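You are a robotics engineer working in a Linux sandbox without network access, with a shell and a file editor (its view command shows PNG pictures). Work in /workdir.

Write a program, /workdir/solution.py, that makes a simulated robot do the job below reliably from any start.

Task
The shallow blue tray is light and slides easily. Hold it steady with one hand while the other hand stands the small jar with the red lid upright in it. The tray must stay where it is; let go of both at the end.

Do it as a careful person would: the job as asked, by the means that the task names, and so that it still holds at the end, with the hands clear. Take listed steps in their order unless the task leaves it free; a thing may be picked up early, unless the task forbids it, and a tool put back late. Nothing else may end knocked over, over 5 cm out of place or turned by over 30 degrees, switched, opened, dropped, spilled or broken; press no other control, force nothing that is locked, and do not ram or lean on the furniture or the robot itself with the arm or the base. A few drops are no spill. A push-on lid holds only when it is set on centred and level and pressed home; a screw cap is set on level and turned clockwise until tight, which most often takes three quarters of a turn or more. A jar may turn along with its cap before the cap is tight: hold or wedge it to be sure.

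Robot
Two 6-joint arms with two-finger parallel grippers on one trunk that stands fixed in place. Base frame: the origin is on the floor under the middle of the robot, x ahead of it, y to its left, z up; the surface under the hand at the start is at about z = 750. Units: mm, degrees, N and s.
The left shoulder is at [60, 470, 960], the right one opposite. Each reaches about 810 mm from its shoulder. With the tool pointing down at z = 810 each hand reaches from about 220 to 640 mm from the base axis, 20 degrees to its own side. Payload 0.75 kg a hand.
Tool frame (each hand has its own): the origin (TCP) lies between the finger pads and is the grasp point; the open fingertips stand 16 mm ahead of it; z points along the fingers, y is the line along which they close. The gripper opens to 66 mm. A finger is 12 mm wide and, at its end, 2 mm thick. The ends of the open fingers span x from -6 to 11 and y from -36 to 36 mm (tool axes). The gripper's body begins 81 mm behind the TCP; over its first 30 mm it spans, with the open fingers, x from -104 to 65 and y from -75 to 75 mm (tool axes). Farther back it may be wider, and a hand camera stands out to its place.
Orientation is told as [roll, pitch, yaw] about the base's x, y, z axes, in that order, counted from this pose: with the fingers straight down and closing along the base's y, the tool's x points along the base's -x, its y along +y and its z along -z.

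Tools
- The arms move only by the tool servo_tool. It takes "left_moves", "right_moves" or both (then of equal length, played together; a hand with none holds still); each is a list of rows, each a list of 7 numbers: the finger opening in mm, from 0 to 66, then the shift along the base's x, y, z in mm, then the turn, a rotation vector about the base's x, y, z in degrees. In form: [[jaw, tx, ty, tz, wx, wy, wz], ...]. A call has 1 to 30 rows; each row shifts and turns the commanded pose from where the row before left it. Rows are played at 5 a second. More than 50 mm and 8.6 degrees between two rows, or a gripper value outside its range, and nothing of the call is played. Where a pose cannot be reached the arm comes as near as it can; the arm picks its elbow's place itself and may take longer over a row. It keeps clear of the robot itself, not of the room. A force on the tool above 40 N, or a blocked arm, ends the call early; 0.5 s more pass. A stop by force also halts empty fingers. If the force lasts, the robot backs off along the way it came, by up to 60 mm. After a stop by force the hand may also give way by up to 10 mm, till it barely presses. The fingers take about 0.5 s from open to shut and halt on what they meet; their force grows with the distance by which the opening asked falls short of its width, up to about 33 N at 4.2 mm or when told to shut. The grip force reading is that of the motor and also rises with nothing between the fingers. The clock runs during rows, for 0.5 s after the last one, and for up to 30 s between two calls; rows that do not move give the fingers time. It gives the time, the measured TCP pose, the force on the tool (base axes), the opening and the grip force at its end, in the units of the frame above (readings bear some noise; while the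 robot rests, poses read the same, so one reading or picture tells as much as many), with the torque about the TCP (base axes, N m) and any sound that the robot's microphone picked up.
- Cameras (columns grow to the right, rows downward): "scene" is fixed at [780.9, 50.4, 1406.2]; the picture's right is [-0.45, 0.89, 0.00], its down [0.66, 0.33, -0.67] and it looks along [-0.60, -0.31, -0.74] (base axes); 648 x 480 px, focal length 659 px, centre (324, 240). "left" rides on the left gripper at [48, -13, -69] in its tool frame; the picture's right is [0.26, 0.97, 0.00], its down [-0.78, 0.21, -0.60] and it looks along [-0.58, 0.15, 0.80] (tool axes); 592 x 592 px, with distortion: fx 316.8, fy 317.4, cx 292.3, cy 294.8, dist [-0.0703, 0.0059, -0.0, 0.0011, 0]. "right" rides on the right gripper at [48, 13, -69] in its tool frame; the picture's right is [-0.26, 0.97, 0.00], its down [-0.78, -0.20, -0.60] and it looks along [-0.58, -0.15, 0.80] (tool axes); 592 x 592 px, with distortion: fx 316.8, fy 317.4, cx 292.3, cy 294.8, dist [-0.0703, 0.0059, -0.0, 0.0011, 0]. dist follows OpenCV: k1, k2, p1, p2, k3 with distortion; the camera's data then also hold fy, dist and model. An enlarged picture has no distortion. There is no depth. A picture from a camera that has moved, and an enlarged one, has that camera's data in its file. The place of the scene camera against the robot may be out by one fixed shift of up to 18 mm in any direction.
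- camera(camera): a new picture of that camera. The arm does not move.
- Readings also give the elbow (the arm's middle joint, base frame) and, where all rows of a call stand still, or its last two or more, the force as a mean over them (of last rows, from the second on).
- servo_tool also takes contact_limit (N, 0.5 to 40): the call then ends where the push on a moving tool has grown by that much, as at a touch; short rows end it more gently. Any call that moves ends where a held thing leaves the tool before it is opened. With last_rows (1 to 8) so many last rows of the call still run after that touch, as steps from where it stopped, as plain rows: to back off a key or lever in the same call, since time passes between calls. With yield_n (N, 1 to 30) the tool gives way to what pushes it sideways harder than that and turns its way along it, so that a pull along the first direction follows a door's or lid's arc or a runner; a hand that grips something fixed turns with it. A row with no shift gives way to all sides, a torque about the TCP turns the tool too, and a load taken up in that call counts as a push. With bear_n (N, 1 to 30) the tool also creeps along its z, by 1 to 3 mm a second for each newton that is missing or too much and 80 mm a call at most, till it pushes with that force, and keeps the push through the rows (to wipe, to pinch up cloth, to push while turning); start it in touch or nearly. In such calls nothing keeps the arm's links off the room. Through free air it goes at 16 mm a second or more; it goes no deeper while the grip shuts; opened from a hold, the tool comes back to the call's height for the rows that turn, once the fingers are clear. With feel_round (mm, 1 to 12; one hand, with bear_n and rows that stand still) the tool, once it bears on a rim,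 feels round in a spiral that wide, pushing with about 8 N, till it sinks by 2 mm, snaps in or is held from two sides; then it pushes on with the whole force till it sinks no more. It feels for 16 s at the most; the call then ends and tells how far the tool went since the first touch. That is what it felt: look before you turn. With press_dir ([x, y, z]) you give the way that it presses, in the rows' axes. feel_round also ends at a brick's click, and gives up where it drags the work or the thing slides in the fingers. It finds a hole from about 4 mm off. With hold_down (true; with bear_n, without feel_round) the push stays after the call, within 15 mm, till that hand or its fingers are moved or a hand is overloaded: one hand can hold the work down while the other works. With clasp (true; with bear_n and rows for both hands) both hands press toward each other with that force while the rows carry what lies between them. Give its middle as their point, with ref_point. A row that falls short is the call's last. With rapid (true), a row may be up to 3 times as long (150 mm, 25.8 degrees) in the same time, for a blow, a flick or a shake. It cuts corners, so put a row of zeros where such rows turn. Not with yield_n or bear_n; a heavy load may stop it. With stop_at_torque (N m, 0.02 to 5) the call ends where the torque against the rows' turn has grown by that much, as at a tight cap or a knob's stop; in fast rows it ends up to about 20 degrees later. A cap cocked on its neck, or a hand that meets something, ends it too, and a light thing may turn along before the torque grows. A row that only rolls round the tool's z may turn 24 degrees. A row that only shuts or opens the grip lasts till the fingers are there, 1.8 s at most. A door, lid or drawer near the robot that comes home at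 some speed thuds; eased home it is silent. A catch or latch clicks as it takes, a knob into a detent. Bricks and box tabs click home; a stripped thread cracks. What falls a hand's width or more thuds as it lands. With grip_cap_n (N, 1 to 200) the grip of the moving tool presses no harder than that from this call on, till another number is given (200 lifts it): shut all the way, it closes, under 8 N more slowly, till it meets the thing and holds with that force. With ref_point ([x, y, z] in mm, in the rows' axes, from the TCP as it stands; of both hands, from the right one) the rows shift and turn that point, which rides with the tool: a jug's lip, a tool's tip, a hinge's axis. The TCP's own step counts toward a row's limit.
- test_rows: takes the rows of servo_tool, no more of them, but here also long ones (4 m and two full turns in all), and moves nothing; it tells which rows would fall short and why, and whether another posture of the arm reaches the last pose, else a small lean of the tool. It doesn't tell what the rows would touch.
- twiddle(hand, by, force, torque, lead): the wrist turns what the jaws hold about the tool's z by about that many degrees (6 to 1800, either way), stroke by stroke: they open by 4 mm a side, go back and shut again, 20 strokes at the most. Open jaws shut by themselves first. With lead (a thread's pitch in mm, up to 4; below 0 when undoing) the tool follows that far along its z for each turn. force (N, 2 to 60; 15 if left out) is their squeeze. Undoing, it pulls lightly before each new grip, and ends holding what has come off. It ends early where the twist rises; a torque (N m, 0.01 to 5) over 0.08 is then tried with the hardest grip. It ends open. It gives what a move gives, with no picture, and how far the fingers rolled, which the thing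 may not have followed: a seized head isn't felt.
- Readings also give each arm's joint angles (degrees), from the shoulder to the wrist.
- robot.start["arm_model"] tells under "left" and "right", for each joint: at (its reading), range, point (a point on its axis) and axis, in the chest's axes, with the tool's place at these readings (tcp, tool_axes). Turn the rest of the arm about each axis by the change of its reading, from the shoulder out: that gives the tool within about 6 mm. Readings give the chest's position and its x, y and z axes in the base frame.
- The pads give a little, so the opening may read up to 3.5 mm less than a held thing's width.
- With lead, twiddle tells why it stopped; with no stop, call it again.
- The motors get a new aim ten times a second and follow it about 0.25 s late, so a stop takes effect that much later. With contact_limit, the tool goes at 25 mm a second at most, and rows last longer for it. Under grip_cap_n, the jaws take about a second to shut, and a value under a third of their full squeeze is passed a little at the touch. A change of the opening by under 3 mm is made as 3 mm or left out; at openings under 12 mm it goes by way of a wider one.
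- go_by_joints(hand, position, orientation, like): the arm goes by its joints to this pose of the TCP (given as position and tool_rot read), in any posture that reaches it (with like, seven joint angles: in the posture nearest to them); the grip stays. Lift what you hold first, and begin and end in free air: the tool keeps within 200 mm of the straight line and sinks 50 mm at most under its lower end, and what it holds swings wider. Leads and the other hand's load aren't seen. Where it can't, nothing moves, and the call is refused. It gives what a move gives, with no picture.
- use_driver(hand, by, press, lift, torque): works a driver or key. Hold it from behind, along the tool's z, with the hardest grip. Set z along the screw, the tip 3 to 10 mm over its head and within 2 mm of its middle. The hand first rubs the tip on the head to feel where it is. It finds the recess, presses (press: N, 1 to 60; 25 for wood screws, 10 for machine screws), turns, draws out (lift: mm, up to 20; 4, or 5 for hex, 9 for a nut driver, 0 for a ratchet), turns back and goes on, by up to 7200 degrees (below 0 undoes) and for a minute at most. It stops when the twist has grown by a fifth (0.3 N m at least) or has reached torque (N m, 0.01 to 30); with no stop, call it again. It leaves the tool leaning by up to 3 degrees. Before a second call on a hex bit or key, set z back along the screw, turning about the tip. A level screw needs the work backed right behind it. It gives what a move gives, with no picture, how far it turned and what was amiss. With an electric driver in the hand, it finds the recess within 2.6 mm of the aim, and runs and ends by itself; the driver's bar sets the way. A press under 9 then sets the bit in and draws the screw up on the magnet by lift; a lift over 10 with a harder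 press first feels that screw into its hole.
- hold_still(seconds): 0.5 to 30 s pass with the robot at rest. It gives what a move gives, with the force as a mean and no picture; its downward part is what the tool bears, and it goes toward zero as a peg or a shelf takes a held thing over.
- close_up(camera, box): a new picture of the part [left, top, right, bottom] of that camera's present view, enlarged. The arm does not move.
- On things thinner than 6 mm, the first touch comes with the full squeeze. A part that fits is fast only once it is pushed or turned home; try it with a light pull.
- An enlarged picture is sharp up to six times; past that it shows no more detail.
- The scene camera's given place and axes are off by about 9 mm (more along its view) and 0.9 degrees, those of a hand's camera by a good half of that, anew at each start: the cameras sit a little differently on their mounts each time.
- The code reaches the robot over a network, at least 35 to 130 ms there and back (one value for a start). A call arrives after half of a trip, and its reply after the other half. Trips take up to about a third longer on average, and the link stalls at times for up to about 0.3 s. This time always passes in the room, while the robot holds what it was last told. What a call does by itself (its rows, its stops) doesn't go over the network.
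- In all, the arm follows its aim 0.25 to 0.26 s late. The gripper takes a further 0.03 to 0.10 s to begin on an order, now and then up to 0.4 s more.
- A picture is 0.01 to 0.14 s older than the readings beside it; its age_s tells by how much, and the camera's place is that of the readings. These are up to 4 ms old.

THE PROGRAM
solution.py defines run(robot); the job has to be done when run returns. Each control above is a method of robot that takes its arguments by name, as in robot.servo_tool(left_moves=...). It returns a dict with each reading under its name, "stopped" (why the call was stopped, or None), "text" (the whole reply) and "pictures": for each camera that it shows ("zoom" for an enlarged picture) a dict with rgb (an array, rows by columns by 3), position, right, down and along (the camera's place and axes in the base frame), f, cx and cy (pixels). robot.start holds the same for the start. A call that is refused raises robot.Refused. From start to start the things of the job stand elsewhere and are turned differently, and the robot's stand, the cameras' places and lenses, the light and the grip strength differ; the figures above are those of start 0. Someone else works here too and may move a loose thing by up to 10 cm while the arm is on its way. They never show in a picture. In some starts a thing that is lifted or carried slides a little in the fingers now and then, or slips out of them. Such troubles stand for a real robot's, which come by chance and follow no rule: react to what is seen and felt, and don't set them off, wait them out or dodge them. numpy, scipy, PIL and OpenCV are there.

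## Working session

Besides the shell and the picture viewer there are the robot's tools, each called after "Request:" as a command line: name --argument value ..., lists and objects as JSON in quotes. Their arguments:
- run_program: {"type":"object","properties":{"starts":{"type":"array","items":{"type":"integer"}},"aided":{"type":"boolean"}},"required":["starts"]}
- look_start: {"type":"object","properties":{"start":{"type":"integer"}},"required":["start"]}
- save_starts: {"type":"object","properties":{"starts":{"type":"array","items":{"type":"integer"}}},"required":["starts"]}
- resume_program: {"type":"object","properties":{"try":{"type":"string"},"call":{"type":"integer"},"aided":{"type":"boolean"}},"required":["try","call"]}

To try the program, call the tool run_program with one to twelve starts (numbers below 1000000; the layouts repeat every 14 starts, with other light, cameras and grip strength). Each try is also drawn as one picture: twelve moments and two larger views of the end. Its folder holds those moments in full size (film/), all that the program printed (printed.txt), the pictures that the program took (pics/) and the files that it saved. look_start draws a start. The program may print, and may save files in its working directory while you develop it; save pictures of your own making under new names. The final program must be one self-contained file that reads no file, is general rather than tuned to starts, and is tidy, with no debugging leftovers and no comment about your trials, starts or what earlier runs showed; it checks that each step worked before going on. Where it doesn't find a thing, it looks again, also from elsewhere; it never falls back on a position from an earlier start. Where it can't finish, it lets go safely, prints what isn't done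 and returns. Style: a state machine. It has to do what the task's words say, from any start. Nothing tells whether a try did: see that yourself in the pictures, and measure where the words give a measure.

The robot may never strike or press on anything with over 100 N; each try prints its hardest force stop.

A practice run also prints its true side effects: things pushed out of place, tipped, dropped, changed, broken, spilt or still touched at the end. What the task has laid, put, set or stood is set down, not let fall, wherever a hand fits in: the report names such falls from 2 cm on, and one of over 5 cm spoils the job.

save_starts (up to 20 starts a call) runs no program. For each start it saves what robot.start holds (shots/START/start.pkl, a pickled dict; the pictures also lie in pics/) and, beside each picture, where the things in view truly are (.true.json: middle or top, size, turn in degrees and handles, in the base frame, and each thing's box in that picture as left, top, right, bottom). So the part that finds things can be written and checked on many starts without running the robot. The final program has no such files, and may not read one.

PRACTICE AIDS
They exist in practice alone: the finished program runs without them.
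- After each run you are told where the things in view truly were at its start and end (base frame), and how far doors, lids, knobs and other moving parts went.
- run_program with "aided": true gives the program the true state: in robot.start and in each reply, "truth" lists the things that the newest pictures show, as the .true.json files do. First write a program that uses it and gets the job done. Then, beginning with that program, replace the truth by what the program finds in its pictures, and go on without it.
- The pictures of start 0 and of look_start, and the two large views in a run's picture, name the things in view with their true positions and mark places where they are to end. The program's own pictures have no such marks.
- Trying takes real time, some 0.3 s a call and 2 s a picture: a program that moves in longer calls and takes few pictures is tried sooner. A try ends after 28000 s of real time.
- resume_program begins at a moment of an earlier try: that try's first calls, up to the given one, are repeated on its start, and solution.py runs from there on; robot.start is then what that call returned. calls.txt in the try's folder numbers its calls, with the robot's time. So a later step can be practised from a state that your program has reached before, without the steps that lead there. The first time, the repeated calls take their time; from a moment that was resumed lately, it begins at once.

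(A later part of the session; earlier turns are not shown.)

Request:
run_program --starts '[14,15,16,17,18,19,20,21,22,23,24,25]' --aided true

```text
start 14: the program ran to its end; ended at 85 s after 53 calls; force stops 0; side effects: none; picture: runs/008_start14/film.png
truly, at the start (base frame, mm): blue motor tray middle [446.0, -45.0, 767.0], turned 77.0 degrees; M3 parts jar middle [480.0, -223.0, 777.0], turned -90.0 degrees; blue motor tray top [446.0, -45.0, 752.0], turned 77.0 degrees; blue jar lid middle [480.0, -343.0, 802.0], turned -90.0 degrees; red jar lid middle [480.0, -223.0, 802.0], turned -90.0 degrees; M2 parts jar middle [480.0, -343.0, 777.0], turned -90.0 degrees; yellow battery middle [645.0, -350.0, 768.0], turned -90.0 degrees; battery checker middle [665.0, -250.0, 766.0], turned 0.0 degrees; yellow battery black lead middle [643.0, -451.0, 758.0]; yellow battery red lead middle [651.0, -451.0, 762.0]; charge lead plug middle [712.0, -286.0, 754.0], turned -180.0 degrees; blue battery middle [735.0, -350.0, 766.0], turned -90.0 degrees; radio pitch stick middle [726.0, -136.0, 814.0], turned to -0.0 degrees (shut -25.0, open 25.0); charge lead middle [737.0, -231.0, 753.0]; radio roll gimbal middle [726.0, -136.0, 788.0], turned to 0.0 degrees (shut -25.0, open 25.0); radio beeper switch middle [759.0, -148.0, 803.0], turned to -20.0 degrees (shut -20.0, open 20.0)
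truly, at the end (base frame, mm): blue motor tray middle [449.0, -44.0, 767.0], turned 78.0 degrees; M3 parts jar middle [443.0, -64.0, 779.0], turned -80.0 degrees; blue motor tray top [449.0, -44.0, 752.0], turned 78.0 degrees; blue jar lid middle [480.0, -343.0, 802.0], turned -90.0 degrees; red jar lid middle [443.0, -64.0, 804.0], turned -80.0 degrees; M2 parts jar middle [480.0, -343.0, 777.0], turned -90.0 degrees; circuit board middle [675.0, 205.0, 756.0], turned -84.0 degrees; yellow battery middle [645.0, -350.0, 768.0], turned -90.0 degrees; battery checker middle [665.0, -250.0, 766.0], turned 0.0 degrees; radio pitch stick middle [726.0, -136.0, 814.0], turned to -0.0 degrees (shut -25.0, open 25.0); circuit board middle [675.0, 130.0, 756.0], turned -98.0 degrees; radio beeper switch middle [759.0, -148.0, 803.0], turned to -20.0 degrees (shut -20.0, open 20.0); parts dish middle [685.0, 52.0, 762.0], turned -90.0 degrees; radio controller middle [728.0, -90.0, 774.0], turned -90.0 degrees
truly, parts that move: radio pitch stick turns from -25 (shut) to 25 (open) degrees: -0 at the start, -0 to -0 on the way, -0 at the end; radio roll gimbal turns from -25 (shut) to 25 (open) degrees: 0 at the start, 0 to 0 on the way, 0 at the end; radio beeper switch turns from -20 (shut) to 20 (open) degrees: -20 at the start, -20 to -20 on the way, -20 at the end; radio throttle stick turns from -25 (shut) to 25 (open) degrees: -25 at the start, -25 to -25 on the way, -25 at the end; radio power button slides from 0 (shut) to 2 (open) mm: -0 at the start, -0 to -0 on the way, -0 at the end; radio yaw gimbal turns from -25 (shut) to 25 (open) degrees: 0 at the start, 0 to 0 on the way, 0 at the end; radio arm switch turns from -20 (shut) to 20 (open) degrees: -20 at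 the start, -20 to -20 on the way, -20 at the end; kitchen scale tare button slides from 0 (shut) to 2 (open) mm: -0 at the start, -0 to -0 on the way, -0 at the end
The jar stands in the tray, and both hands are clear.

start 15: the program ran to its end; ended at 88 s after 55 calls; force stops 0; side effects: none; picture: runs/008_start15/film.png
truly, at the start (base frame, mm): blue motor tray middle [315.0, 177.0, 767.0], turned 51.0 degrees; M3 parts jar middle [322.0, -90.0, 777.0], turned -90.0 degrees; blue motor tray top [315.0, 177.0, 752.0], turned 51.0 degrees; red jar lid middle [322.0, -90.0, 802.0], turned -90.0 degrees; blue jar lid middle [322.0, -210.0, 802.0], turned -90.0 degrees; M2 parts jar middle [322.0, -210.0, 777.0], turned -90.0 degrees; radio pitch stick middle [626.0, -86.0, 814.0], turned to -0.0 degrees (shut -25.0, open 25.0); battery checker middle [565.0, -200.0, 766.0], turned 0.0 degrees; radio throttle stick middle [614.0, 6.0, 811.0], turned to -25.0 degrees (shut -25.0, open 25.0); circuit board middle [575.0, 180.0, 756.0], turned -98.0 degrees; radio power button middle [622.0, -40.0, 792.0], slid to -0.0 (shut 0.0, open 2.0); radio roll gimbal middle [626.0, -86.0, 788.0], turned to 0.0 degrees (shut -25.0, open 25.0); circuit board middle [575.0, 255.0, 756.0], turned -84.0 degrees; radio controller middle [628.0, -40.0, 774.0], turned -90.0 degrees; yellow battery middle [545.0, -300.0, 768.0], turned -90.0 degrees; radio yaw gimbal middle [626.0, 6.0, 788.0], turned to 0.0 degrees (shut -25.0, open 25.0)
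truly, at the end (base frame, mm): blue motor tray middle [315.0, 177.0, 767.0], turned 51.0 degrees; M3 parts jar middle [301.0, 163.0, 779.0], turned -125.0 degrees; blue motor tray top [315.0, 177.0, 752.0], turned 51.0 degrees; red jar lid middle [301.0, 163.0, 804.0], turned -125.0 degrees; blue jar lid middle [322.0, -210.0, 802.0], turned -90.0 degrees; circuit board middle [575.0, 255.0, 756.0], turned -84.0 degrees; circuit board middle [575.0, 180.0, 756.0], turned -98.0 degrees; M2 parts jar middle [322.0, -210.0, 777.0], turned -90.0 degrees; yellow battery middle [545.0, -300.0, 768.0], turned -90.0 degrees; battery checker middle [565.0, -200.0, 766.0], turned 0.0 degrees; parts dish middle [585.0, 102.0, 762.0], turned -90.0 degrees; radio pitch stick middle [626.0, -86.0, 814.0], turned to -0.0 degrees (shut -25.0, open 25.0); radio throttle stick middle [614.0, 6.0, 811.0], turned to -25.0 degrees (shut -25.0, open 25.0); charge lead plug middle [612.0, -236.0, 754.0], turned -180.0 degrees; radio roll gimbal middle [626.0, -86.0, 788.0], turned to 0.0 degrees (shut -25.0, open 25.0); blue battery middle [635.0, -300.0, 766.0], turned -90.0 degrees
truly, parts that move: radio pitch stick turns from -25 (shut) to 25 (open) degrees: -0 at the start, -0 to -0 on the way, -0 at the end; radio throttle stick turns from -25 (shut) to 25 (open) degrees: -25 at the start, -25 to -25 on the way, -25 at the end; radio power button slides from 0 (shut) to 2 (open) mm: -0 at the start, -0 to -0 on the way, -0 at the end; radio roll gimbal turns from -25 (shut) to 25 (open) degrees: 0 at the start, 0 to 0 on the way, 0 at the end; radio yaw gimbal turns from -25 (shut) to 25 (open) degrees: 0 at the start, 0 to 0 on the way, 0 at the end; radio beeper switch turns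 from -20 (shut) to 20 (open) degrees: -20 at the start, -20 to -20 on the way, -20 at the end
The jar stands in the tray, and both hands are clear.

start 16: the program ran to its end; ended at 87 s after 60 calls; force stops 0; side effects: none; picture: runs/008_start16/film.png
truly, at the start (base frame, mm): blue motor tray middle [492.0, 32.0, 767.0], turned 7.0 degrees; M3 parts jar middle [574.0, -90.0, 777.0], turned -90.0 degrees; blue motor tray top [492.0, 32.0, 752.0], turned 7.0 degrees; red jar lid middle [574.0, -90.0, 802.0], turned -90.0 degrees; blue jar lid middle [574.0, -210.0, 802.0], turned -90.0 degrees; M2 parts jar middle [574.0, -210.0, 777.0], turned -90.0 degrees; circuit board middle [675.0, 180.0, 756.0], turned -98.0 degrees; parts dish middle [685.0, 102.0, 762.0], turned -90.0 degrees; circuit board middle [675.0, 255.0, 756.0], turned -84.0 degrees; radio throttle stick middle [714.0, 6.0, 811.0], turned to -25.0 degrees (shut -25.0, open 25.0); battery checker middle [665.0, -200.0, 766.0], turned 0.0 degrees
truly, at the end (base frame, mm): blue motor tray middle [494.0, 31.0, 767.0], turned 7.0 degrees; M3 parts jar middle [483.0, 30.0, 779.0], turned -91.0 degrees; blue motor tray top [494.0, 31.0, 752.0], turned 7.0 degrees; blue jar lid middle [574.0, -210.0, 802.0], turned -90.0 degrees; red jar lid middle [483.0, 30.0, 804.0], turned -91.0 degrees; circuit board middle [675.0, 255.0, 756.0], turned -84.0 degrees; circuit board middle [675.0, 180.0, 756.0], turned -98.0 degrees; parts dish middle [685.0, 102.0, 762.0], turned -90.0 degrees; blue battery middle [735.0, -300.0, 766.0], turned -90.0 degrees
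truly, parts that move: radio throttle stick turns from -25 (shut) to 25 (open) degrees: -25 at the start, -25 to -25 on the way, -25 at the end; radio pitch stick turns from -25 (shut) to 25 (open) degrees: -0 at the start, -0 to -0 on the way, -0 at the end; radio roll gimbal turns from -25 (shut) to 25 (open) degrees: 0 at the start, 0 to 0 on the way, 0 at the end; radio beeper switch turns from -20 (shut) to 20 (open) degrees: -20 at the start, -20 to -20 on the way, -20 at the end; radio power button slides from 0 (shut) to 2 (open) mm: -0 at the start, -0 to -0 on the way, -0 at the end; radio yaw gimbal turns from -25 (shut) to 25 (open) degrees: 0 at the start, 0 to 0 on the way, 0 at the end; radio arm switch turns from -20 (shut) to 20 (open) degrees: -20 at the start, -20 to -20 on the way, -20 at the end; spare 2306 motor bell turns from 0 (shut) to 360 (open) degrees: -0 at the start, -0 to -0 on the way, -0 at the end
The jar stands in the tray, and both hands are clear.

start 17: the program ran to its end; ended at 86 s after 57 calls; force stops 0; side effects: none; picture: runs/008_start17/film.png
truly, at the start (base frame, mm): blue motor tray middle [397.0, 138.0, 767.0], turned 163.0 degrees; M3 parts jar middle [430.0, -78.0, 777.0], turned -90.0 degrees; blue motor tray top [397.0, 138.0, 752.0], turned 163.0 degrees; red jar lid middle [430.0, -78.0, 802.0], turned -90.0 degrees; blue jar lid middle [430.0, -198.0, 802.0], turned -90.0 degrees; M2 parts jar middle [430.0, -198.0, 777.0], turned -90.0 degrees; radio throttle stick middle [664.0, -44.0, 811.0], turned to -25.0 degrees (shut -25.0, open 25.0); battery checker middle [615.0, -250.0, 766.0], turned 0.0 degrees; radio pitch stick middle [676.0, -136.0, 814.0], turned to -0.0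 degrees (shut -25.0, open 25.0); radio power button middle [672.0, -90.0, 792.0], slid to -0.0 (shut 0.0, open 2.0); radio roll gimbal middle [676.0, -136.0, 788.0], turned to 0.0 degrees (shut -25.0, open 25.0); radio controller middle [678.0, -90.0, 774.0], turned -90.0 degrees; radio yaw gimbal middle [676.0, -44.0, 788.0], turned to 0.0 degrees (shut -25.0, open 25.0); yellow battery middle [595.0, -350.0, 768.0], turned -90.0 degrees; radio beeper switch middle [708.0, -148.0, 803.0], turned to -20.0 degrees (shut -20.0, open 20.0); parts dish middle [635.0, 52.0, 762.0], turned -90.0 degrees
truly, at the end (base frame, mm): blue motor tray middle [397.0, 136.0, 767.0], turned 163.0 degrees; M3 parts jar middle [385.0, 151.0, 779.0], turned -49.0 degrees; blue motor tray top [397.0, 136.0, 752.0], turned 163.0 degrees; blue jar lid middle [430.0, -198.0, 802.0], turned -90.0 degrees; red jar lid middle [385.0, 151.0, 804.0], turned -49.0 degrees; M2 parts jar middle [430.0, -198.0, 777.0], turned -90.0 degrees; yellow battery middle [595.0, -350.0, 768.0], turned -90.0 degrees; circuit board middle [625.0, 205.0, 756.0], turned -84.0 degrees; circuit board middle [625.0, 130.0, 756.0], turned -98.0 degrees; radio roll gimbal middle [676.0, -136.0, 788.0], turned to 0.0 degrees (shut -25.0, open 25.0); radio power button middle [672.0, -90.0, 792.0], slid to -0.0 (shut 0.0, open 2.0); radio throttle stick middle [664.0, -44.0, 811.0], turned to -25.0 degrees (shut -25.0, open 25.0); radio controller middle [678.0, -90.0, 774.0], turned -90.0 degrees; parts dish middle [635.0, 52.0, 762.0], turned -90.0 degrees; blue battery middle [685.0, -350.0, 766.0], turned -90.0 degrees; radio yaw gimbal middle [676.0, -44.0, 788.0], turned to 0.0 degrees (shut -25.0, open 25.0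)
truly, parts that move: radio throttle stick turns from -25 (shut) to 25 (open) degrees: -25 at the start, -25 to -25 on the way, -25 at the end; radio pitch stick turns from -25 (shut) to 25 (open) degrees: -0 at the start, -0 to -0 on the way, -0 at the end; radio power button slides from 0 (shut) to 2 (open) mm: -0 at the start, -0 to -0 on the way, -0 at the end; radio roll gimbal turns from -25 (shut) to 25 (open) degrees: 0 at the start, 0 to 0 on the way, 0 at the end; radio yaw gimbal turns from -25 (shut) to 25 (open) degrees: 0 at the start, 0 to 0 on the way, 0 at the end; radio beeper switch turns from -20 (shut) to 20 (open) degrees: -20 at the start, -20 to -20 on the way, -20 at the end; radio arm switch turns from -20 (shut) to 20 (open) degrees: -20 at the start, -20 to -20 on the way, -20 at the end
The jar stands in the tray, and both hands are clear.

start 18: the program ran to its end; ended at 86 s after 55 calls; force stops 0; side effects: none; picture: runs/008_start18/film.png
truly, at the start (base frame, mm): blue motor tray middle [413.0, -132.0, 767.0], turned 179.0 degrees; M3 parts jar middle [430.0, -225.0, 777.0], turned -90.0 degrees; blue motor tray top [413.0, -132.0, 752.0], turned 179.0 degrees; red jar lid middle [430.0, -225.0, 802.0], turned -90.0 degrees; blue jar lid middle [430.0, -345.0, 802.0], turned -90.0 degrees; M2 parts jar middle [430.0, -345.0, 777.0], turned -90.0 degrees; radio throttle stick middle [664.0, 6.0, 811.0], turned to -25.0 degrees (shut -25.0, open 25.0); radio power button middle [672.0, -40.0, 792.0], slid to -0.0 (shut 0.0, open 2.0); radio pitch stick middle [676.0, -86.0, 814.0], turned to -0.0 degrees (shut -25.0, open 25.0); parts dish middle [635.0, 102.0, 762.0], turned -90.0 degrees;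 radio yaw gimbal middle [676.0, 6.0, 788.0], turned to 0.0 degrees (shut -25.0, open 25.0); radio controller middle [678.0, -40.0, 774.0], turned -90.0 degrees; radio roll gimbal middle [676.0, -86.0, 788.0], turned to 0.0 degrees (shut -25.0, open 25.0); battery checker middle [615.0, -200.0, 766.0], turned 0.0 degrees; circuit board middle [625.0, 180.0, 756.0], turned -98.0 degrees; radio arm switch middle [709.0, 18.0, 803.0], turned to -20.0 degrees (shut -20.0, open 20.0)
truly, at the end (base frame, mm): blue motor tray middle [414.0, -133.0, 767.0], turned 179.0 degrees; M3 parts jar middle [425.0, -133.0, 779.0], turned -87.0 degrees; blue motor tray top [414.0, -133.0, 752.0], turned 179.0 degrees; red jar lid middle [425.0, -133.0, 804.0], turned -87.0 degrees; blue jar lid middle [430.0, -345.0, 802.0], turned -90.0 degrees; M2 parts jar middle [430.0, -345.0, 777.0], turned -90.0 degrees; battery checker middle [615.0, -200.0, 766.0], turned 0.0 degrees; blue battery middle [685.0, -300.0, 766.0], turned -90.0 degrees; radio controller middle [678.0, -40.0, 774.0], turned -90.0 degrees; blue battery black lead middle [683.0, -402.0, 758.0]; blue battery red lead middle [690.0, -401.0, 761.0]; charger mode dial middle [774.0, -302.0, 800.0], turned to 30.0 degrees (shut -30.0, open 30.0); charger start button middle [769.0, -335.0, 794.0], slid to -0.0 (shut 0.0, open 2.0)
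truly, parts that move: radio throttle stick turns from -25 (shut) to 25 (open) degrees: -25 at the start, -25 to -25 on the way, -25 at the end; radio power button slides from 0 (shut) to 2 (open) mm: -0 at the start, -0 to -0 on the way, -0 at the end; radio pitch stick turns from -25 (shut) to 25 (open) degrees: -0 at the start, -0 to -0 on the way, -0 at the end; radio yaw gimbal turns from -25 (shut) to 25 (open) degrees: 0 at the start, 0 to 0 on the way, 0 at the end; radio roll gimbal turns from -25 (shut) to 25 (open) degrees: 0 at the start, 0 to 0 on the way, 0 at the end; radio arm switch turns from -20 (shut) to 20 (open) degrees: -20 at the start, -20 to -20 on the way, -20 at the end; red drone nose starboard motor turns from 0 (shut) to 360 (open) degrees: 0 at the start, 0 to 0 on the way, 0 at the end; red drone nose strap tab turns from 0 (shut) to 70 (open) degrees: -0 at the start, -0 to -0 on the way, -0 at the end
The jar stands in the tray, and both hands are clear.

start 19: the program ran to its end; ended at 84 s after 55 calls; force stops 0; side effects: none; picture: runs/008_start19/film.png
truly, at the start (base frame, mm): blue motor tray middle [375.0, 174.0, 767.0], turned -110.0 degrees; M3 parts jar middle [395.0, -90.0, 777.0], turned -90.0 degrees; blue motor tray top [375.0, 174.0, 752.0], turned -110.0 degrees; red jar lid middle [395.0, -90.0, 802.0], turned -90.0 degrees; blue jar lid middle [395.0, -210.0, 802.0], turned -90.0 degrees; M2 parts jar middle [395.0, -210.0, 777.0], turned -90.0 degrees; battery checker middle [615.0, -200.0, 766.0], turned 0.0 degrees; radio pitch stick middle [676.0, -86.0, 814.0], turned to -0.0 degrees (shut -25.0, open 25.0); radio throttle stick middle [664.0, 6.0, 811.0], turned to -25.0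 degrees (shut -25.0, open 25.0); yellow battery middle [595.0, -300.0, 768.0], turned -90.0 degrees; radio power button middle [672.0, -40.0, 792.0], slid to -0.0 (shut 0.0, open 2.0); radio roll gimbal middle [676.0, -86.0, 788.0], turned to 0.0 degrees (shut -25.0, open 25.0); radio controller middle [678.0, -40.0, 774.0], turned -90.0 degrees; circuit board middle [625.0, 180.0, 756.0], turned -98.0 degrees; radio yaw gimbal middle [676.0, 6.0, 788.0], turned to 0.0 degrees (shut -25.0, open 25.0)
truly, at the end (base frame, mm): blue motor tray middle [378.0, 173.0, 767.0], turned -111.0 degrees; M3 parts jar middle [370.0, 152.0, 779.0], turned -44.0 degrees; blue motor tray top [378.0, 173.0, 752.0], turned -111.0 degrees; red jar lid middle [370.0, 152.0, 804.0], turned -44.0 degrees; blue jar lid middle [395.0, -210.0, 802.0], turned -90.0 degrees; M2 parts jar middle [395.0, -210.0, 777.0], turned -90.0 degrees; circuit board middle [625.0, 180.0, 756.0], turned -98.0 degrees; yellow battery middle [595.0, -300.0, 768.0], turned -90.0 degrees; battery checker middle [615.0, -200.0, 766.0], turned 0.0 degrees; radio pitch stick middle [676.0, -86.0, 814.0], turned to -0.0 degrees (shut -25.0, open 25.0); parts dish middle [635.0, 102.0, 762.0], turned -90.0 degrees; radio throttle stick middle [664.0, 6.0, 811.0], turned to -25.0 degrees (shut -25.0, open 25.0); radio roll gimbal middle [676.0, -86.0, 788.0], turned to 0.0 degrees (shut -25.0, open 25.0); charge lead plug middle [662.0, -236.0, 754.0], turned 180.0 degrees; yellow battery red lead middle [600.0, -401.0, 762.0]; yellow battery black lead middle [593.0, -401.0, 758.0]
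truly, parts that move: radio pitch stick turns from -25 (shut) to 25 (open) degrees: -0 at the start, -0 to -0 on the way, -0 at the end; radio throttle stick turns from -25 (shut) to 25 (open) degrees: -25 at the start, -25 to -25 on the way, -25 at the end; radio power button slides from 0 (shut) to 2 (open) mm: -0 at the start, -0 to -0 on the way, -0 at the end; radio roll gimbal turns from -25 (shut) to 25 (open) degrees: 0 at the start, 0 to 0 on the way, 0 at the end; radio yaw gimbal turns from -25 (shut) to 25 (open) degrees: 0 at the start, 0 to 0 on the way, 0 at the end; radio arm switch turns from -20 (shut) to 20 (open) degrees: -20 at the start, -20 to -20 on the way, -20 at the end
The jar stands in the tray, and both hands are clear.

start 20: the program ran to its end; ended at 103 s after 64 calls; force stops 0; side effects: none; picture: runs/008_start20/film.png
truly, at the start (base frame, mm): blue motor tray middle [365.0, -8.0, 767.0], turned -180.0 degrees; M3 parts jar middle [380.0, -142.0, 777.0], turned -90.0 degrees; blue motor tray top [365.0, -8.0, 752.0], turned -180.0 degrees; blue jar lid middle [380.0, -262.0, 802.0], turned -90.0 degrees; red jar lid middle [380.0, -142.0, 802.0], turned -90.0 degrees; M2 parts jar middle [380.0, -262.0, 777.0], turned -90.0 degrees; yellow battery middle [545.0, -300.0, 768.0], turned -90.0 degrees; battery checker middle [565.0, -200.0, 766.0], turned 0.0 degrees; radio pitch stick middle [626.0, -86.0, 814.0], turned to -0.0 degrees (shut -25.0, open 25.0); charge lead plug middle [612.0, -236.0, 754.0], turned 180.0 degrees; radio roll gimbal middle [626.0, -86.0, 788.0], turned to 0.0 degrees (shut -25.0, open 25.0); yellow battery black lead middle [543.0, -401.0, 758.0]; yellow battery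 red lead middle [550.0, -401.0, 762.0]; radio beeper switch middle [658.0, -98.0, 803.0], turned to -20.0 degrees (shut -20.0, open 20.0); radio power button middle [622.0, -40.0, 792.0], slid to -0.0 (shut 0.0, open 2.0); blue battery middle [635.0, -300.0, 766.0], turned -90.0 degrees
truly, at the end (base frame, mm): blue motor tray middle [367.0, -12.0, 767.0], turned -180.0 degrees; M3 parts jar middle [390.0, -14.0, 779.0], turned -80.0 degrees; blue motor tray top [367.0, -12.0, 752.0], turned -180.0 degrees; blue jar lid middle [380.0, -262.0, 802.0], turned -90.0 degrees; M2 parts jar middle [380.0, -262.0, 777.0], turned -90.0 degrees; yellow battery middle [545.0, -300.0, 768.0], turned -90.0 degrees; red jar lid middle [390.0, -14.0, 804.0], turned -80.0 degrees; battery checker middle [565.0, -200.0, 766.0], turned 0.0 degrees; radio controller middle [628.0, -40.0, 774.0], turned -90.0 degrees; charger mode dial middle [724.0, -302.0, 800.0], turned to 30.0 degrees (shut -30.0, open 30.0); charger start button middle [719.0, -335.0, 794.0], slid to -0.0 (shut 0.0, open 2.0); charger stop button middle [719.0, -357.0, 794.0], slid to -0.0 (shut 0.0, open 2.0)
truly, parts that move: radio pitch stick turns from -25 (shut) to 25 (open) degrees: -0 at the start, -0 to -0 on the way, -0 at the end; radio roll gimbal turns from -25 (shut) to 25 (open) degrees: 0 at the start, 0 to 0 on the way, 0 at the end; radio beeper switch turns from -20 (shut) to 20 (open) degrees: -20 at the start, -20 to -20 on the way, -20 at the end; radio power button slides from 0 (shut) to 2 (open) mm: -0 at the start, -0 to -0 on the way, -0 at the end; radio throttle stick turns from -25 (shut) to 25 (open) degrees: -25 at the start, -25 to -25 on the way, -25 at the end; charger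 mode dial turns from -30 (shut) to 30 (open) degrees: 30 at the start, 30 to 30 on the way, 30 at the end; charger start button slides from 0 (shut) to 2 (open) mm: -0 at the start, -0 to -0 on the way, -0 at the end; charger stop button slides from 0 (shut) to 2 (open) mm: -0 at the start, -0 to -0 on the way, -0 at the end
The jar stands in the tray, and both hands are clear.

start 21: the program ran to its end; ended at 98 s after 68 calls; force stops 0; side effects: none; picture: runs/008_start21/film.png
truly, at the start (base frame, mm): blue motor tray middle [448.0, 28.0, 767.0], turned -143.0 degrees; M3 parts jar middle [430.0, -150.0, 777.0], turned -90.0 degrees; blue motor tray top [448.0, 28.0, 752.0], turned -143.0 degrees; red jar lid middle [430.0, -150.0, 802.0], turned -90.0 degrees; blue jar lid middle [430.0, -270.0, 802.0], turned -90.0 degrees; M2 parts jar middle [430.0, -270.0, 777.0], turned -90.0 degrees; battery checker middle [615.0, -200.0, 766.0], turned 0.0 degrees; yellow battery middle [595.0, -300.0, 768.0], turned -90.0 degrees; radio pitch stick middle [676.0, -86.0, 814.0], turned to -0.0 degrees (shut -25.0, open 25.0)
truly, at the end (base frame, mm): blue motor tray middle [448.0, 26.0, 767.0], turned -143.0 degrees; M3 parts jar middle [432.0, 17.0, 779.0], turned -71.0 degrees; blue motor tray top [448.0, 26.0, 752.0], turned -143.0 degrees; blue jar lid middle [430.0, -270.0, 802.0], turned -90.0 degrees; M2 parts jar middle [430.0, -270.0, 777.0], turned -90.0 degrees; red jar lid middle [432.0, 17.0, 804.0], turned -71.0 degrees; yellow battery middle [595.0, -300.0, 768.0], turned -90.0 degrees; battery checker middle [615.0, -200.0, 766.0], turned 0.0 degrees; circuit board middle [625.0, 255.0, 756.0], turned -84.0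 degrees; circuit board middle [625.0, 180.0, 756.0], turned -98.0 degrees; radio pitch stick middle [676.0, -86.0, 814.0], turned to -0.0 degrees (shut -25.0, open 25.0); charge lead plug middle [662.0, -236.0, 754.0], turned 180.0 degrees; parts dish middle [635.0, 102.0, 762.0], turned -90.0 degrees; blue battery middle [685.0, -300.0, 766.0], turned -90.0 degrees; radio roll gimbal middle [676.0, -86.0, 788.0], turned to 0.0 degrees (shut -25.0, open 25.0); radio beeper switch middle [708.0, -98.0, 803.0], turned to -20.0 degrees (shut -20.0, open 20.0)
truly, parts that move: radio pitch stick turns from -25 (shut) to 25 (open) degrees: -0 at the start, -0 to -0 on the way, -0 at the end; radio throttle stick turns from -25 (shut) to 25 (open) degrees: -25 at the start, -25 to -25 on the way, -25 at the end; radio yaw gimbal turns from -25 (shut) to 25 (open) degrees: 0 at the start, 0 to 0 on the way, 0 at the end; radio arm switch turns from -20 (shut) to 20 (open) degrees: -20 at the start, -20 to -20 on the way, -20 at the end; radio roll gimbal turns from -25 (shut) to 25 (open) degrees: 0 at the start, 0 to 0 on the way, 0 at the end; radio beeper switch turns from -20 (shut) to 20 (open) degrees: -20 at the start, -20 to -20 on the way, -20 at the end; radio power button slides from 0 (shut) to 2 (open) mm: -0 at the start, -0 to -0 on the way, -0 at the end
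REACH_JAR: the jar isn't seen where it was
The jar stands in the tray, and both hands are clear.

start 22: the program ran to its end; ended at 85 s after 55 calls; force stops 0; side effects: none; picture: runs/008_start22/film.png
truly, at the start (base frame, mm): blue motor tray middle [519.0, -53.0, 767.0], turned -126.0 degrees; M3 parts jar middle [480.0, -239.0, 777.0], turned -90.0 degrees; blue motor tray top [519.0, -53.0, 752.0], turned -126.0 degrees; blue jar lid middle [480.0, -359.0, 802.0], turned -90.0 degrees; red jar lid middle [480.0, -239.0, 802.0], turned -90.0 degrees; M2 parts jar middle [480.0, -359.0, 777.0], turned -90.0 degrees; yellow battery middle [645.0, -350.0, 768.0], turned -90.0 degrees; yellow battery black lead middle [643.0, -451.0, 758.0]; yellow battery red lead middle [651.0, -451.0, 762.0]; battery checker middle [665.0, -250.0, 766.0], turned 0.0 degrees; charge lead plug middle [712.0, -286.0, 754.0], turned -180.0 degrees; yellow battery plug middle [649.0, -526.0, 754.0], turned -180.0 degrees; blue battery middle [735.0, -350.0, 766.0], turned -90.0 degrees; radio pitch stick middle [726.0, -136.0, 814.0], turned to -0.0 degrees (shut -25.0, open 25.0); blue battery black lead middle [733.0, -451.0, 758.0]; charge lead middle [737.0, -231.0, 753.0]
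truly, at the end (base frame, mm): blue motor tray middle [521.0, -53.0, 767.0], turned -126.0 degrees; M3 parts jar middle [506.0, -71.0, 779.0], turned -65.0 degrees; blue motor tray top [521.0, -53.0, 752.0], turned -126.0 degrees; blue jar lid middle [480.0, -359.0, 802.0], turned -90.0 degrees; red jar lid middle [506.0, -71.0, 804.0], turned -65.0 degrees; M2 parts jar middle [480.0, -359.0, 777.0], turned -90.0 degrees; circuit board middle [675.0, 205.0, 756.0], turned -84.0 degrees; battery checker middle [665.0, -250.0, 766.0], turned 0.0 degrees; yellow battery middle [645.0, -350.0, 768.0], turned -90.0 degrees; radio pitch stick middle [726.0, -136.0, 814.0], turned to -0.0 degrees (shut -25.0, open 25.0); radio roll gimbal middle [726.0, -136.0, 788.0], turned to 0.0 degrees (shut -25.0, open 25.0); radio throttle stick middle [714.0, -44.0, 811.0], turned to -25.0 degrees (shut -25.0, open 25.0); radio power button middle [722.0, -90.0, 792.0], slid to -0.0 (shut 0.0, open 2.0); radio beeper switch middle [759.0, -148.0, 803.0], turned to -20.0 degrees (shut -20.0, open 20.0); parts dish middle [685.0, 52.0, 762.0], turned -90.0 degrees; charge lead plug middle [712.0, -286.0, 754.0], turned -180.0 degrees
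truly, parts that move: radio pitch stick turns from -25 (shut) to 25 (open) degrees: -0 at the start, -0 to -0 on the way, -0 at the end; radio roll gimbal turns from -25 (shut) to 25 (open) degrees: 0 at the start, 0 to 0 on the way, 0 at the end; radio throttle stick turns from -25 (shut) to 25 (open) degrees: -25 at the start, -25 to -25 on the way, -25 at the end; radio power button slides from 0 (shut) to 2 (open) mm: -0 at the start, -0 to -0 on the way, -0 at the end; radio beeper switch turns from -20 (shut) to 20 (open) degrees: -20 at the start, -20 to -20 on the way, -20 at the end; radio yaw gimbal turns from -25 (shut) to 25 (open) degrees: 0 at the start, 0 to 0 on the way, 0 at the end; radio arm switch turns from -20 (shut) to 20 (open) degrees: -20 at the start, -20 to -20 on the way, -20 at the end
The jar stands in the tray, and both hands are clear.

start 23: the program ran to its end; ended at 92 s after 64 calls; force stops 3, the hardest at 40 N; side effects: none; picture: runs/008_start23/film.png
truly, at the start (base frame, mm): blue motor tray middle [454.0, 175.0, 767.0], turned -150.0 degrees; M3 parts jar middle [430.0, 8.0, 777.0], turned -90.0 degrees; blue motor tray top [454.0, 175.0, 752.0], turned -150.0 degrees; blue jar lid middle [430.0, -112.0, 802.0], turned -90.0 degrees; circuit board middle [625.0, 305.0, 756.0], turned -84.0 degrees; red jar lid middle [430.0, 8.0, 802.0], turned -90.0 degrees; circuit board middle [625.0, 230.0, 756.0], turned -98.0 degrees; M2 parts jar middle [430.0, -112.0, 777.0], turned -90.0 degrees; parts dish middle [635.0, 152.0, 762.0], turned -90.0 degrees; soldering iron middle [763.0, 420.0, 790.0], turned 0.0 degrees; solder wire tube middle [751.0, 308.0, 757.0], turned -20.0 degrees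; soldering iron cord middle [659.0, 556.0, 756.0]; iron stand middle [750.0, 420.0, 775.0], turned -90.0 degrees; nail brush middle [770.0, 235.0, 767.0], turned -10.0 degrees; insulating tape middle [760.0, 150.0, 759.0], turned -90.0 degrees
truly, at the end (base frame, mm): blue motor tray middle [459.0, 181.0, 767.0], turned -150.0 degrees; M3 parts jar middle [448.0, 172.0, 779.0], turned -43.0 degrees; blue motor tray top [459.0, 181.0, 752.0], turned -150.0 degrees; red jar lid middle [448.0, 172.0, 804.0], turned -43.0 degrees; blue jar lid middle [430.0, -112.0, 802.0], turned -90.0 degrees; M2 parts jar middle [430.0, -112.0, 777.0], turned -90.0 degrees; yellow battery middle [595.0, -250.0, 768.0], turned -90.0 degrees; circuit board middle [625.0, 230.0, 756.0], turned -98.0 degrees; circuit board middle [625.0, 305.0, 756.0], turned -84.0 degrees; parts dish middle [635.0, 152.0, 762.0], turned -90.0 degrees; radio throttle stick middle [664.0, 56.0, 811.0], turned to -25.0 degrees (shut -25.0, open 25.0); battery checker middle [615.0, -150.0, 766.0], turned 0.0 degrees; yellow battery red lead middle [600.0, -351.0, 762.0]; yellow battery black lead middle [593.0, -351.0, 758.0]; radio yaw gimbal middle [676.0, 56.0, 788.0], turned to 0.0 degrees (shut -25.0, open 25.0); radio pitch stick middle [676.0, -36.0, 814.0], turned to -0.0 degrees (shut -25.0, open 25.0)
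truly, parts that move: radio power button slides from 0 (shut) to 2 (open) mm: -0 at the start, -0 to -0 on the way, -0 at the end; radio pitch stick turns from -25 (shut) to 25 (open) degrees: -0 at the start, -0 to -0 on the way, -0 at the end; charger mode dial turns from -30 (shut) to 30 (open) degrees: 30 at the start, 30 to 30 on the way, 30 at the end; charger start button slides from 0 (shut) to 2 (open) mm: -0 at the start, -0 to -0 on the way, -0 at the end; radio throttle stick turns from -25 (shut) to 25 (open) degrees: -25 at the start, -25 to -25 on the way, -25 at the end; radio roll gimbal turns from -25 (shut) to 25 (open) degrees: 0 at the start, 0 to 0 on the way, 0 at the end; radio yaw gimbal turns from -25 (shut) to 25 (open) degrees: 0 at the start, 0 to 0 on the way, 0 at the end; radio arm switch turns from -20 (shut) to 20 (open) degrees: -20 at the start, -20 to -20 on the way, -20 at the end
RELEASE_TRAY: stopped in row 3 (right hand): the force on the tool passed its limit at 40 N (the readings are from after the stop) (hand on the other arm); the commanded pose is now the measured one
RELEASE_TRAY: stopped in row 2 (right hand): the force on the tool passed its limit at 40 N (the readings are from after the stop) (hand on the other arm); the commanded pose is now the measured one
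RELEASE_TRAY: stopped in row 3 (right hand): the force on the tool passed its limit at 40 N (the readings are from after the stop) (hand on the other arm); the commanded pose is now the measured one
The jar stands in the tray, and both hands are clear.

start 24: the program ran to its end; ended at 95 s after 60 calls; force stops 0; side effects: none; picture: runs/008_start24/film.png
truly, at the start (base frame, mm): blue motor tray middle [433.0, 44.0, 767.0], turned -77.0 degrees; M3 parts jar middle [480.0, -200.0, 777.0], turned -90.0 degrees; blue motor tray top [433.0, 44.0, 752.0], turned -77.0 degrees; red jar lid middle [480.0, -200.0, 802.0], turned -90.0 degrees; blue jar lid middle [480.0, -320.0, 802.0], turned -90.0 degrees; M2 parts jar middle [480.0, -320.0, 777.0], turned -90.0 degrees; battery checker middle [665.0, -250.0, 766.0], turned 0.0 degrees; yellow battery middle [645.0, -350.0, 768.0], turned -90.0 degrees; circuit board middle [675.0, 130.0, 756.0], turned -98.0 degrees; parts dish middle [685.0, 52.0, 762.0], turned -90.0 degrees; circuit board middle [675.0, 205.0, 756.0], turned -84.0 degrees; radio pitch stick middle [726.0, -136.0, 814.0], turned to -0.0 degrees (shut -25.0, open 25.0); radio roll gimbal middle [726.0, -136.0, 788.0], turned to 0.0 degrees (shut -25.0, open 25.0); radio throttle stick middle [714.0, -44.0, 811.0], turned to -25.0 degrees (shut -25.0, open 25.0); charge lead plug middle [712.0, -286.0, 754.0], turned 180.0 degrees; radio power button middle [722.0, -90.0, 792.0], slid to -0.0 (shut 0.0, open 2.0)
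truly, at the end (base frame, mm): blue motor tray middle [433.0, 42.0, 767.0], turned -77.0 degrees; M3 parts jar middle [437.0, 22.0, 779.0], turned -99.0 degrees; blue motor tray top [433.0, 42.0, 752.0], turned -77.0 degrees; blue jar lid middle [480.0, -320.0, 802.0], turned -90.0 degrees; M2 parts jar middle [480.0, -320.0, 777.0], turned -90.0 degrees; red jar lid middle [437.0, 22.0, 804.0], turned -99.0 degrees; yellow battery middle [645.0, -350.0, 768.0], turned -90.0 degrees; battery checker middle [665.0, -250.0, 766.0], turned 0.0 degrees; circuit board middle [675.0, 130.0, 756.0], turned -98.0 degrees; parts dish middle [685.0, 52.0, 762.0], turned -90.0 degrees; radio controller middle [728.0, -90.0, 774.0], turned -90.0 degrees; blue battery middle [735.0, -350.0, 766.0], turned -90.0 degrees
truly, parts that move: radio pitch stick turns from -25 (shut) to 25 (open) degrees: -0 at the start, -0 to -0 on the way, -0 at the end; radio roll gimbal turns from -25 (shut) to 25 (open) degrees: 0 at the start, 0 to 0 on the way, 0 at the end; radio throttle stick turns from -25 (shut) to 25 (open) degrees: -25 at the start, -25 to -25 on the way, -25 at the end; radio power button slides from 0 (shut) to 2 (open) mm: -0 at the start, -0 to -0 on the way, -0 at the end; radio beeper switch turns from -20 (shut) to 20 (open) degrees: -20 at the start, -20 to -20 on the way, -20 at the end; radio yaw gimbal turns from -25 (shut) to 25 (open) degrees: 0 at the start, 0 to 0 on the way, 0 at the end; radio arm switch turns from -20 (shut) to 20 (open) degrees: -20 at the start, -20 to -20 on the way, -20 at the end; spare 2306 motor bell turns from 0 (shut) to 360 (open) degrees: -0 at the start, -0 to -0 on the way, -0 at the end
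The jar stands in the tray, and both hands are clear.

start 25: the program ran to its end; ended at 89 s after 61 calls; force stops 0; side effects: none; picture: runs/008_start25/film.png
truly, at the start (base frame, mm): blue motor tray middle [409.0, 192.0, 767.0], turned 136.0 degrees; M3 parts jar middle [430.0, -141.0, 777.0], turned -90.0 degrees; blue motor tray top [409.0, 192.0, 752.0], turned 136.0 degrees; red jar lid middle [430.0, -141.0, 802.0], turned -90.0 degrees; blue jar lid middle [430.0, -261.0, 802.0], turned -90.0 degrees; M2 parts jar middle [430.0, -261.0, 777.0], turned -90.0 degrees; battery checker middle [615.0, -200.0, 766.0], turned 0.0 degrees; radio pitch stick middle [676.0, -86.0, 814.0], turned to -0.0 degrees (shut -25.0, open 25.0); yellow battery middle [595.0, -300.0, 768.0], turned -90.0 degrees; radio throttle stick middle [664.0, 6.0, 811.0], turned to -25.0 degrees (shut -25.0, open 25.0); radio roll gimbal middle [676.0, -86.0, 788.0], turned to 0.0 degrees (shut -25.0, open 25.0); radio power button middle [672.0, -40.0, 792.0], slid to -0.0 (shut 0.0, open 2.0); radio controller middle [678.0, -40.0, 774.0], turned -90.0 degrees; circuit board middle [625.0, 180.0, 756.0], turned -98.0 degrees; radio yaw gimbal middle [676.0, 6.0, 788.0], turned to 0.0 degrees (shut -25.0, open 25.0); radio beeper switch middle [708.0, -98.0, 803.0], turned to -20.0 degrees (shut -20.0, open 20.0)
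truly, at the end (base frame, mm): blue motor tray middle [408.0, 192.0, 767.0], turned 136.0 degrees; M3 parts jar middle [423.0, 180.0, 779.0], turned 1.0 degrees; blue motor tray top [408.0, 192.0, 752.0], turned 136.0 degrees; red jar lid middle [423.0, 180.0, 804.0], turned 1.0 degrees; blue jar lid middle [430.0, -261.0, 802.0], turned -90.0 degrees; M2 parts jar middle [430.0, -261.0, 777.0], turned -90.0 degrees; circuit board middle [625.0, 255.0, 756.0], turned -84.0 degrees; circuit board middle [625.0, 180.0, 756.0], turned -98.0 degrees; yellow battery middle [595.0, -300.0, 768.0], turned -90.0 degrees; battery checker middle [615.0, -200.0, 766.0], turned 0.0 degrees; radio pitch stick middle [676.0, -86.0, 814.0], turned to -0.0 degrees (shut -25.0, open 25.0); radio throttle stick middle [664.0, 6.0, 811.0], turned to -25.0 degrees (shut -25.0, open 25.0); charge lead plug middle [662.0, -236.0, 754.0], turned 180.0 degrees; radio roll gimbal middle [676.0, -86.0, 788.0], turned to 0.0 degrees (shut -25.0, open 25.0); yellow battery red lead middle [600.0, -401.0, 762.0]; yellow battery black lead middle [593.0, -401.0, 758.0]
truly, parts that move: radio pitch stick turns from -25 (shut) to 25 (open) degrees: -0 at the start, -0 to -0 on the way, -0 at the end; radio throttle stick turns from -25 (shut) to 25 (open) degrees: -25 at the start, -25 to -25 on the way, -25 at the end; radio roll gimbal turns from -25 (shut) to 25 (open) degrees: 0 at the start, 0 to 0 on the way, 0 at the end; radio power button slides from 0 (shut) to 2 (open) mm: -0 at the start, -0 to -0 on the way, -0 at the end; radio yaw gimbal turns from -25 (shut) to 25 (open) degrees: 0 at the start, 0 to 0 on the way, 0 at the end; radio beeper switch turns from -20 (shut) to 20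 (open) degrees: -20 at the start, -20 to -20 on the way, -20 at the end; radio arm switch turns from -20 (shut) to 20 (open) degrees: -20 at the start, -20 to -20 on the way, -20 at the end
The jar stands in the tray, and both hands are clear.
```

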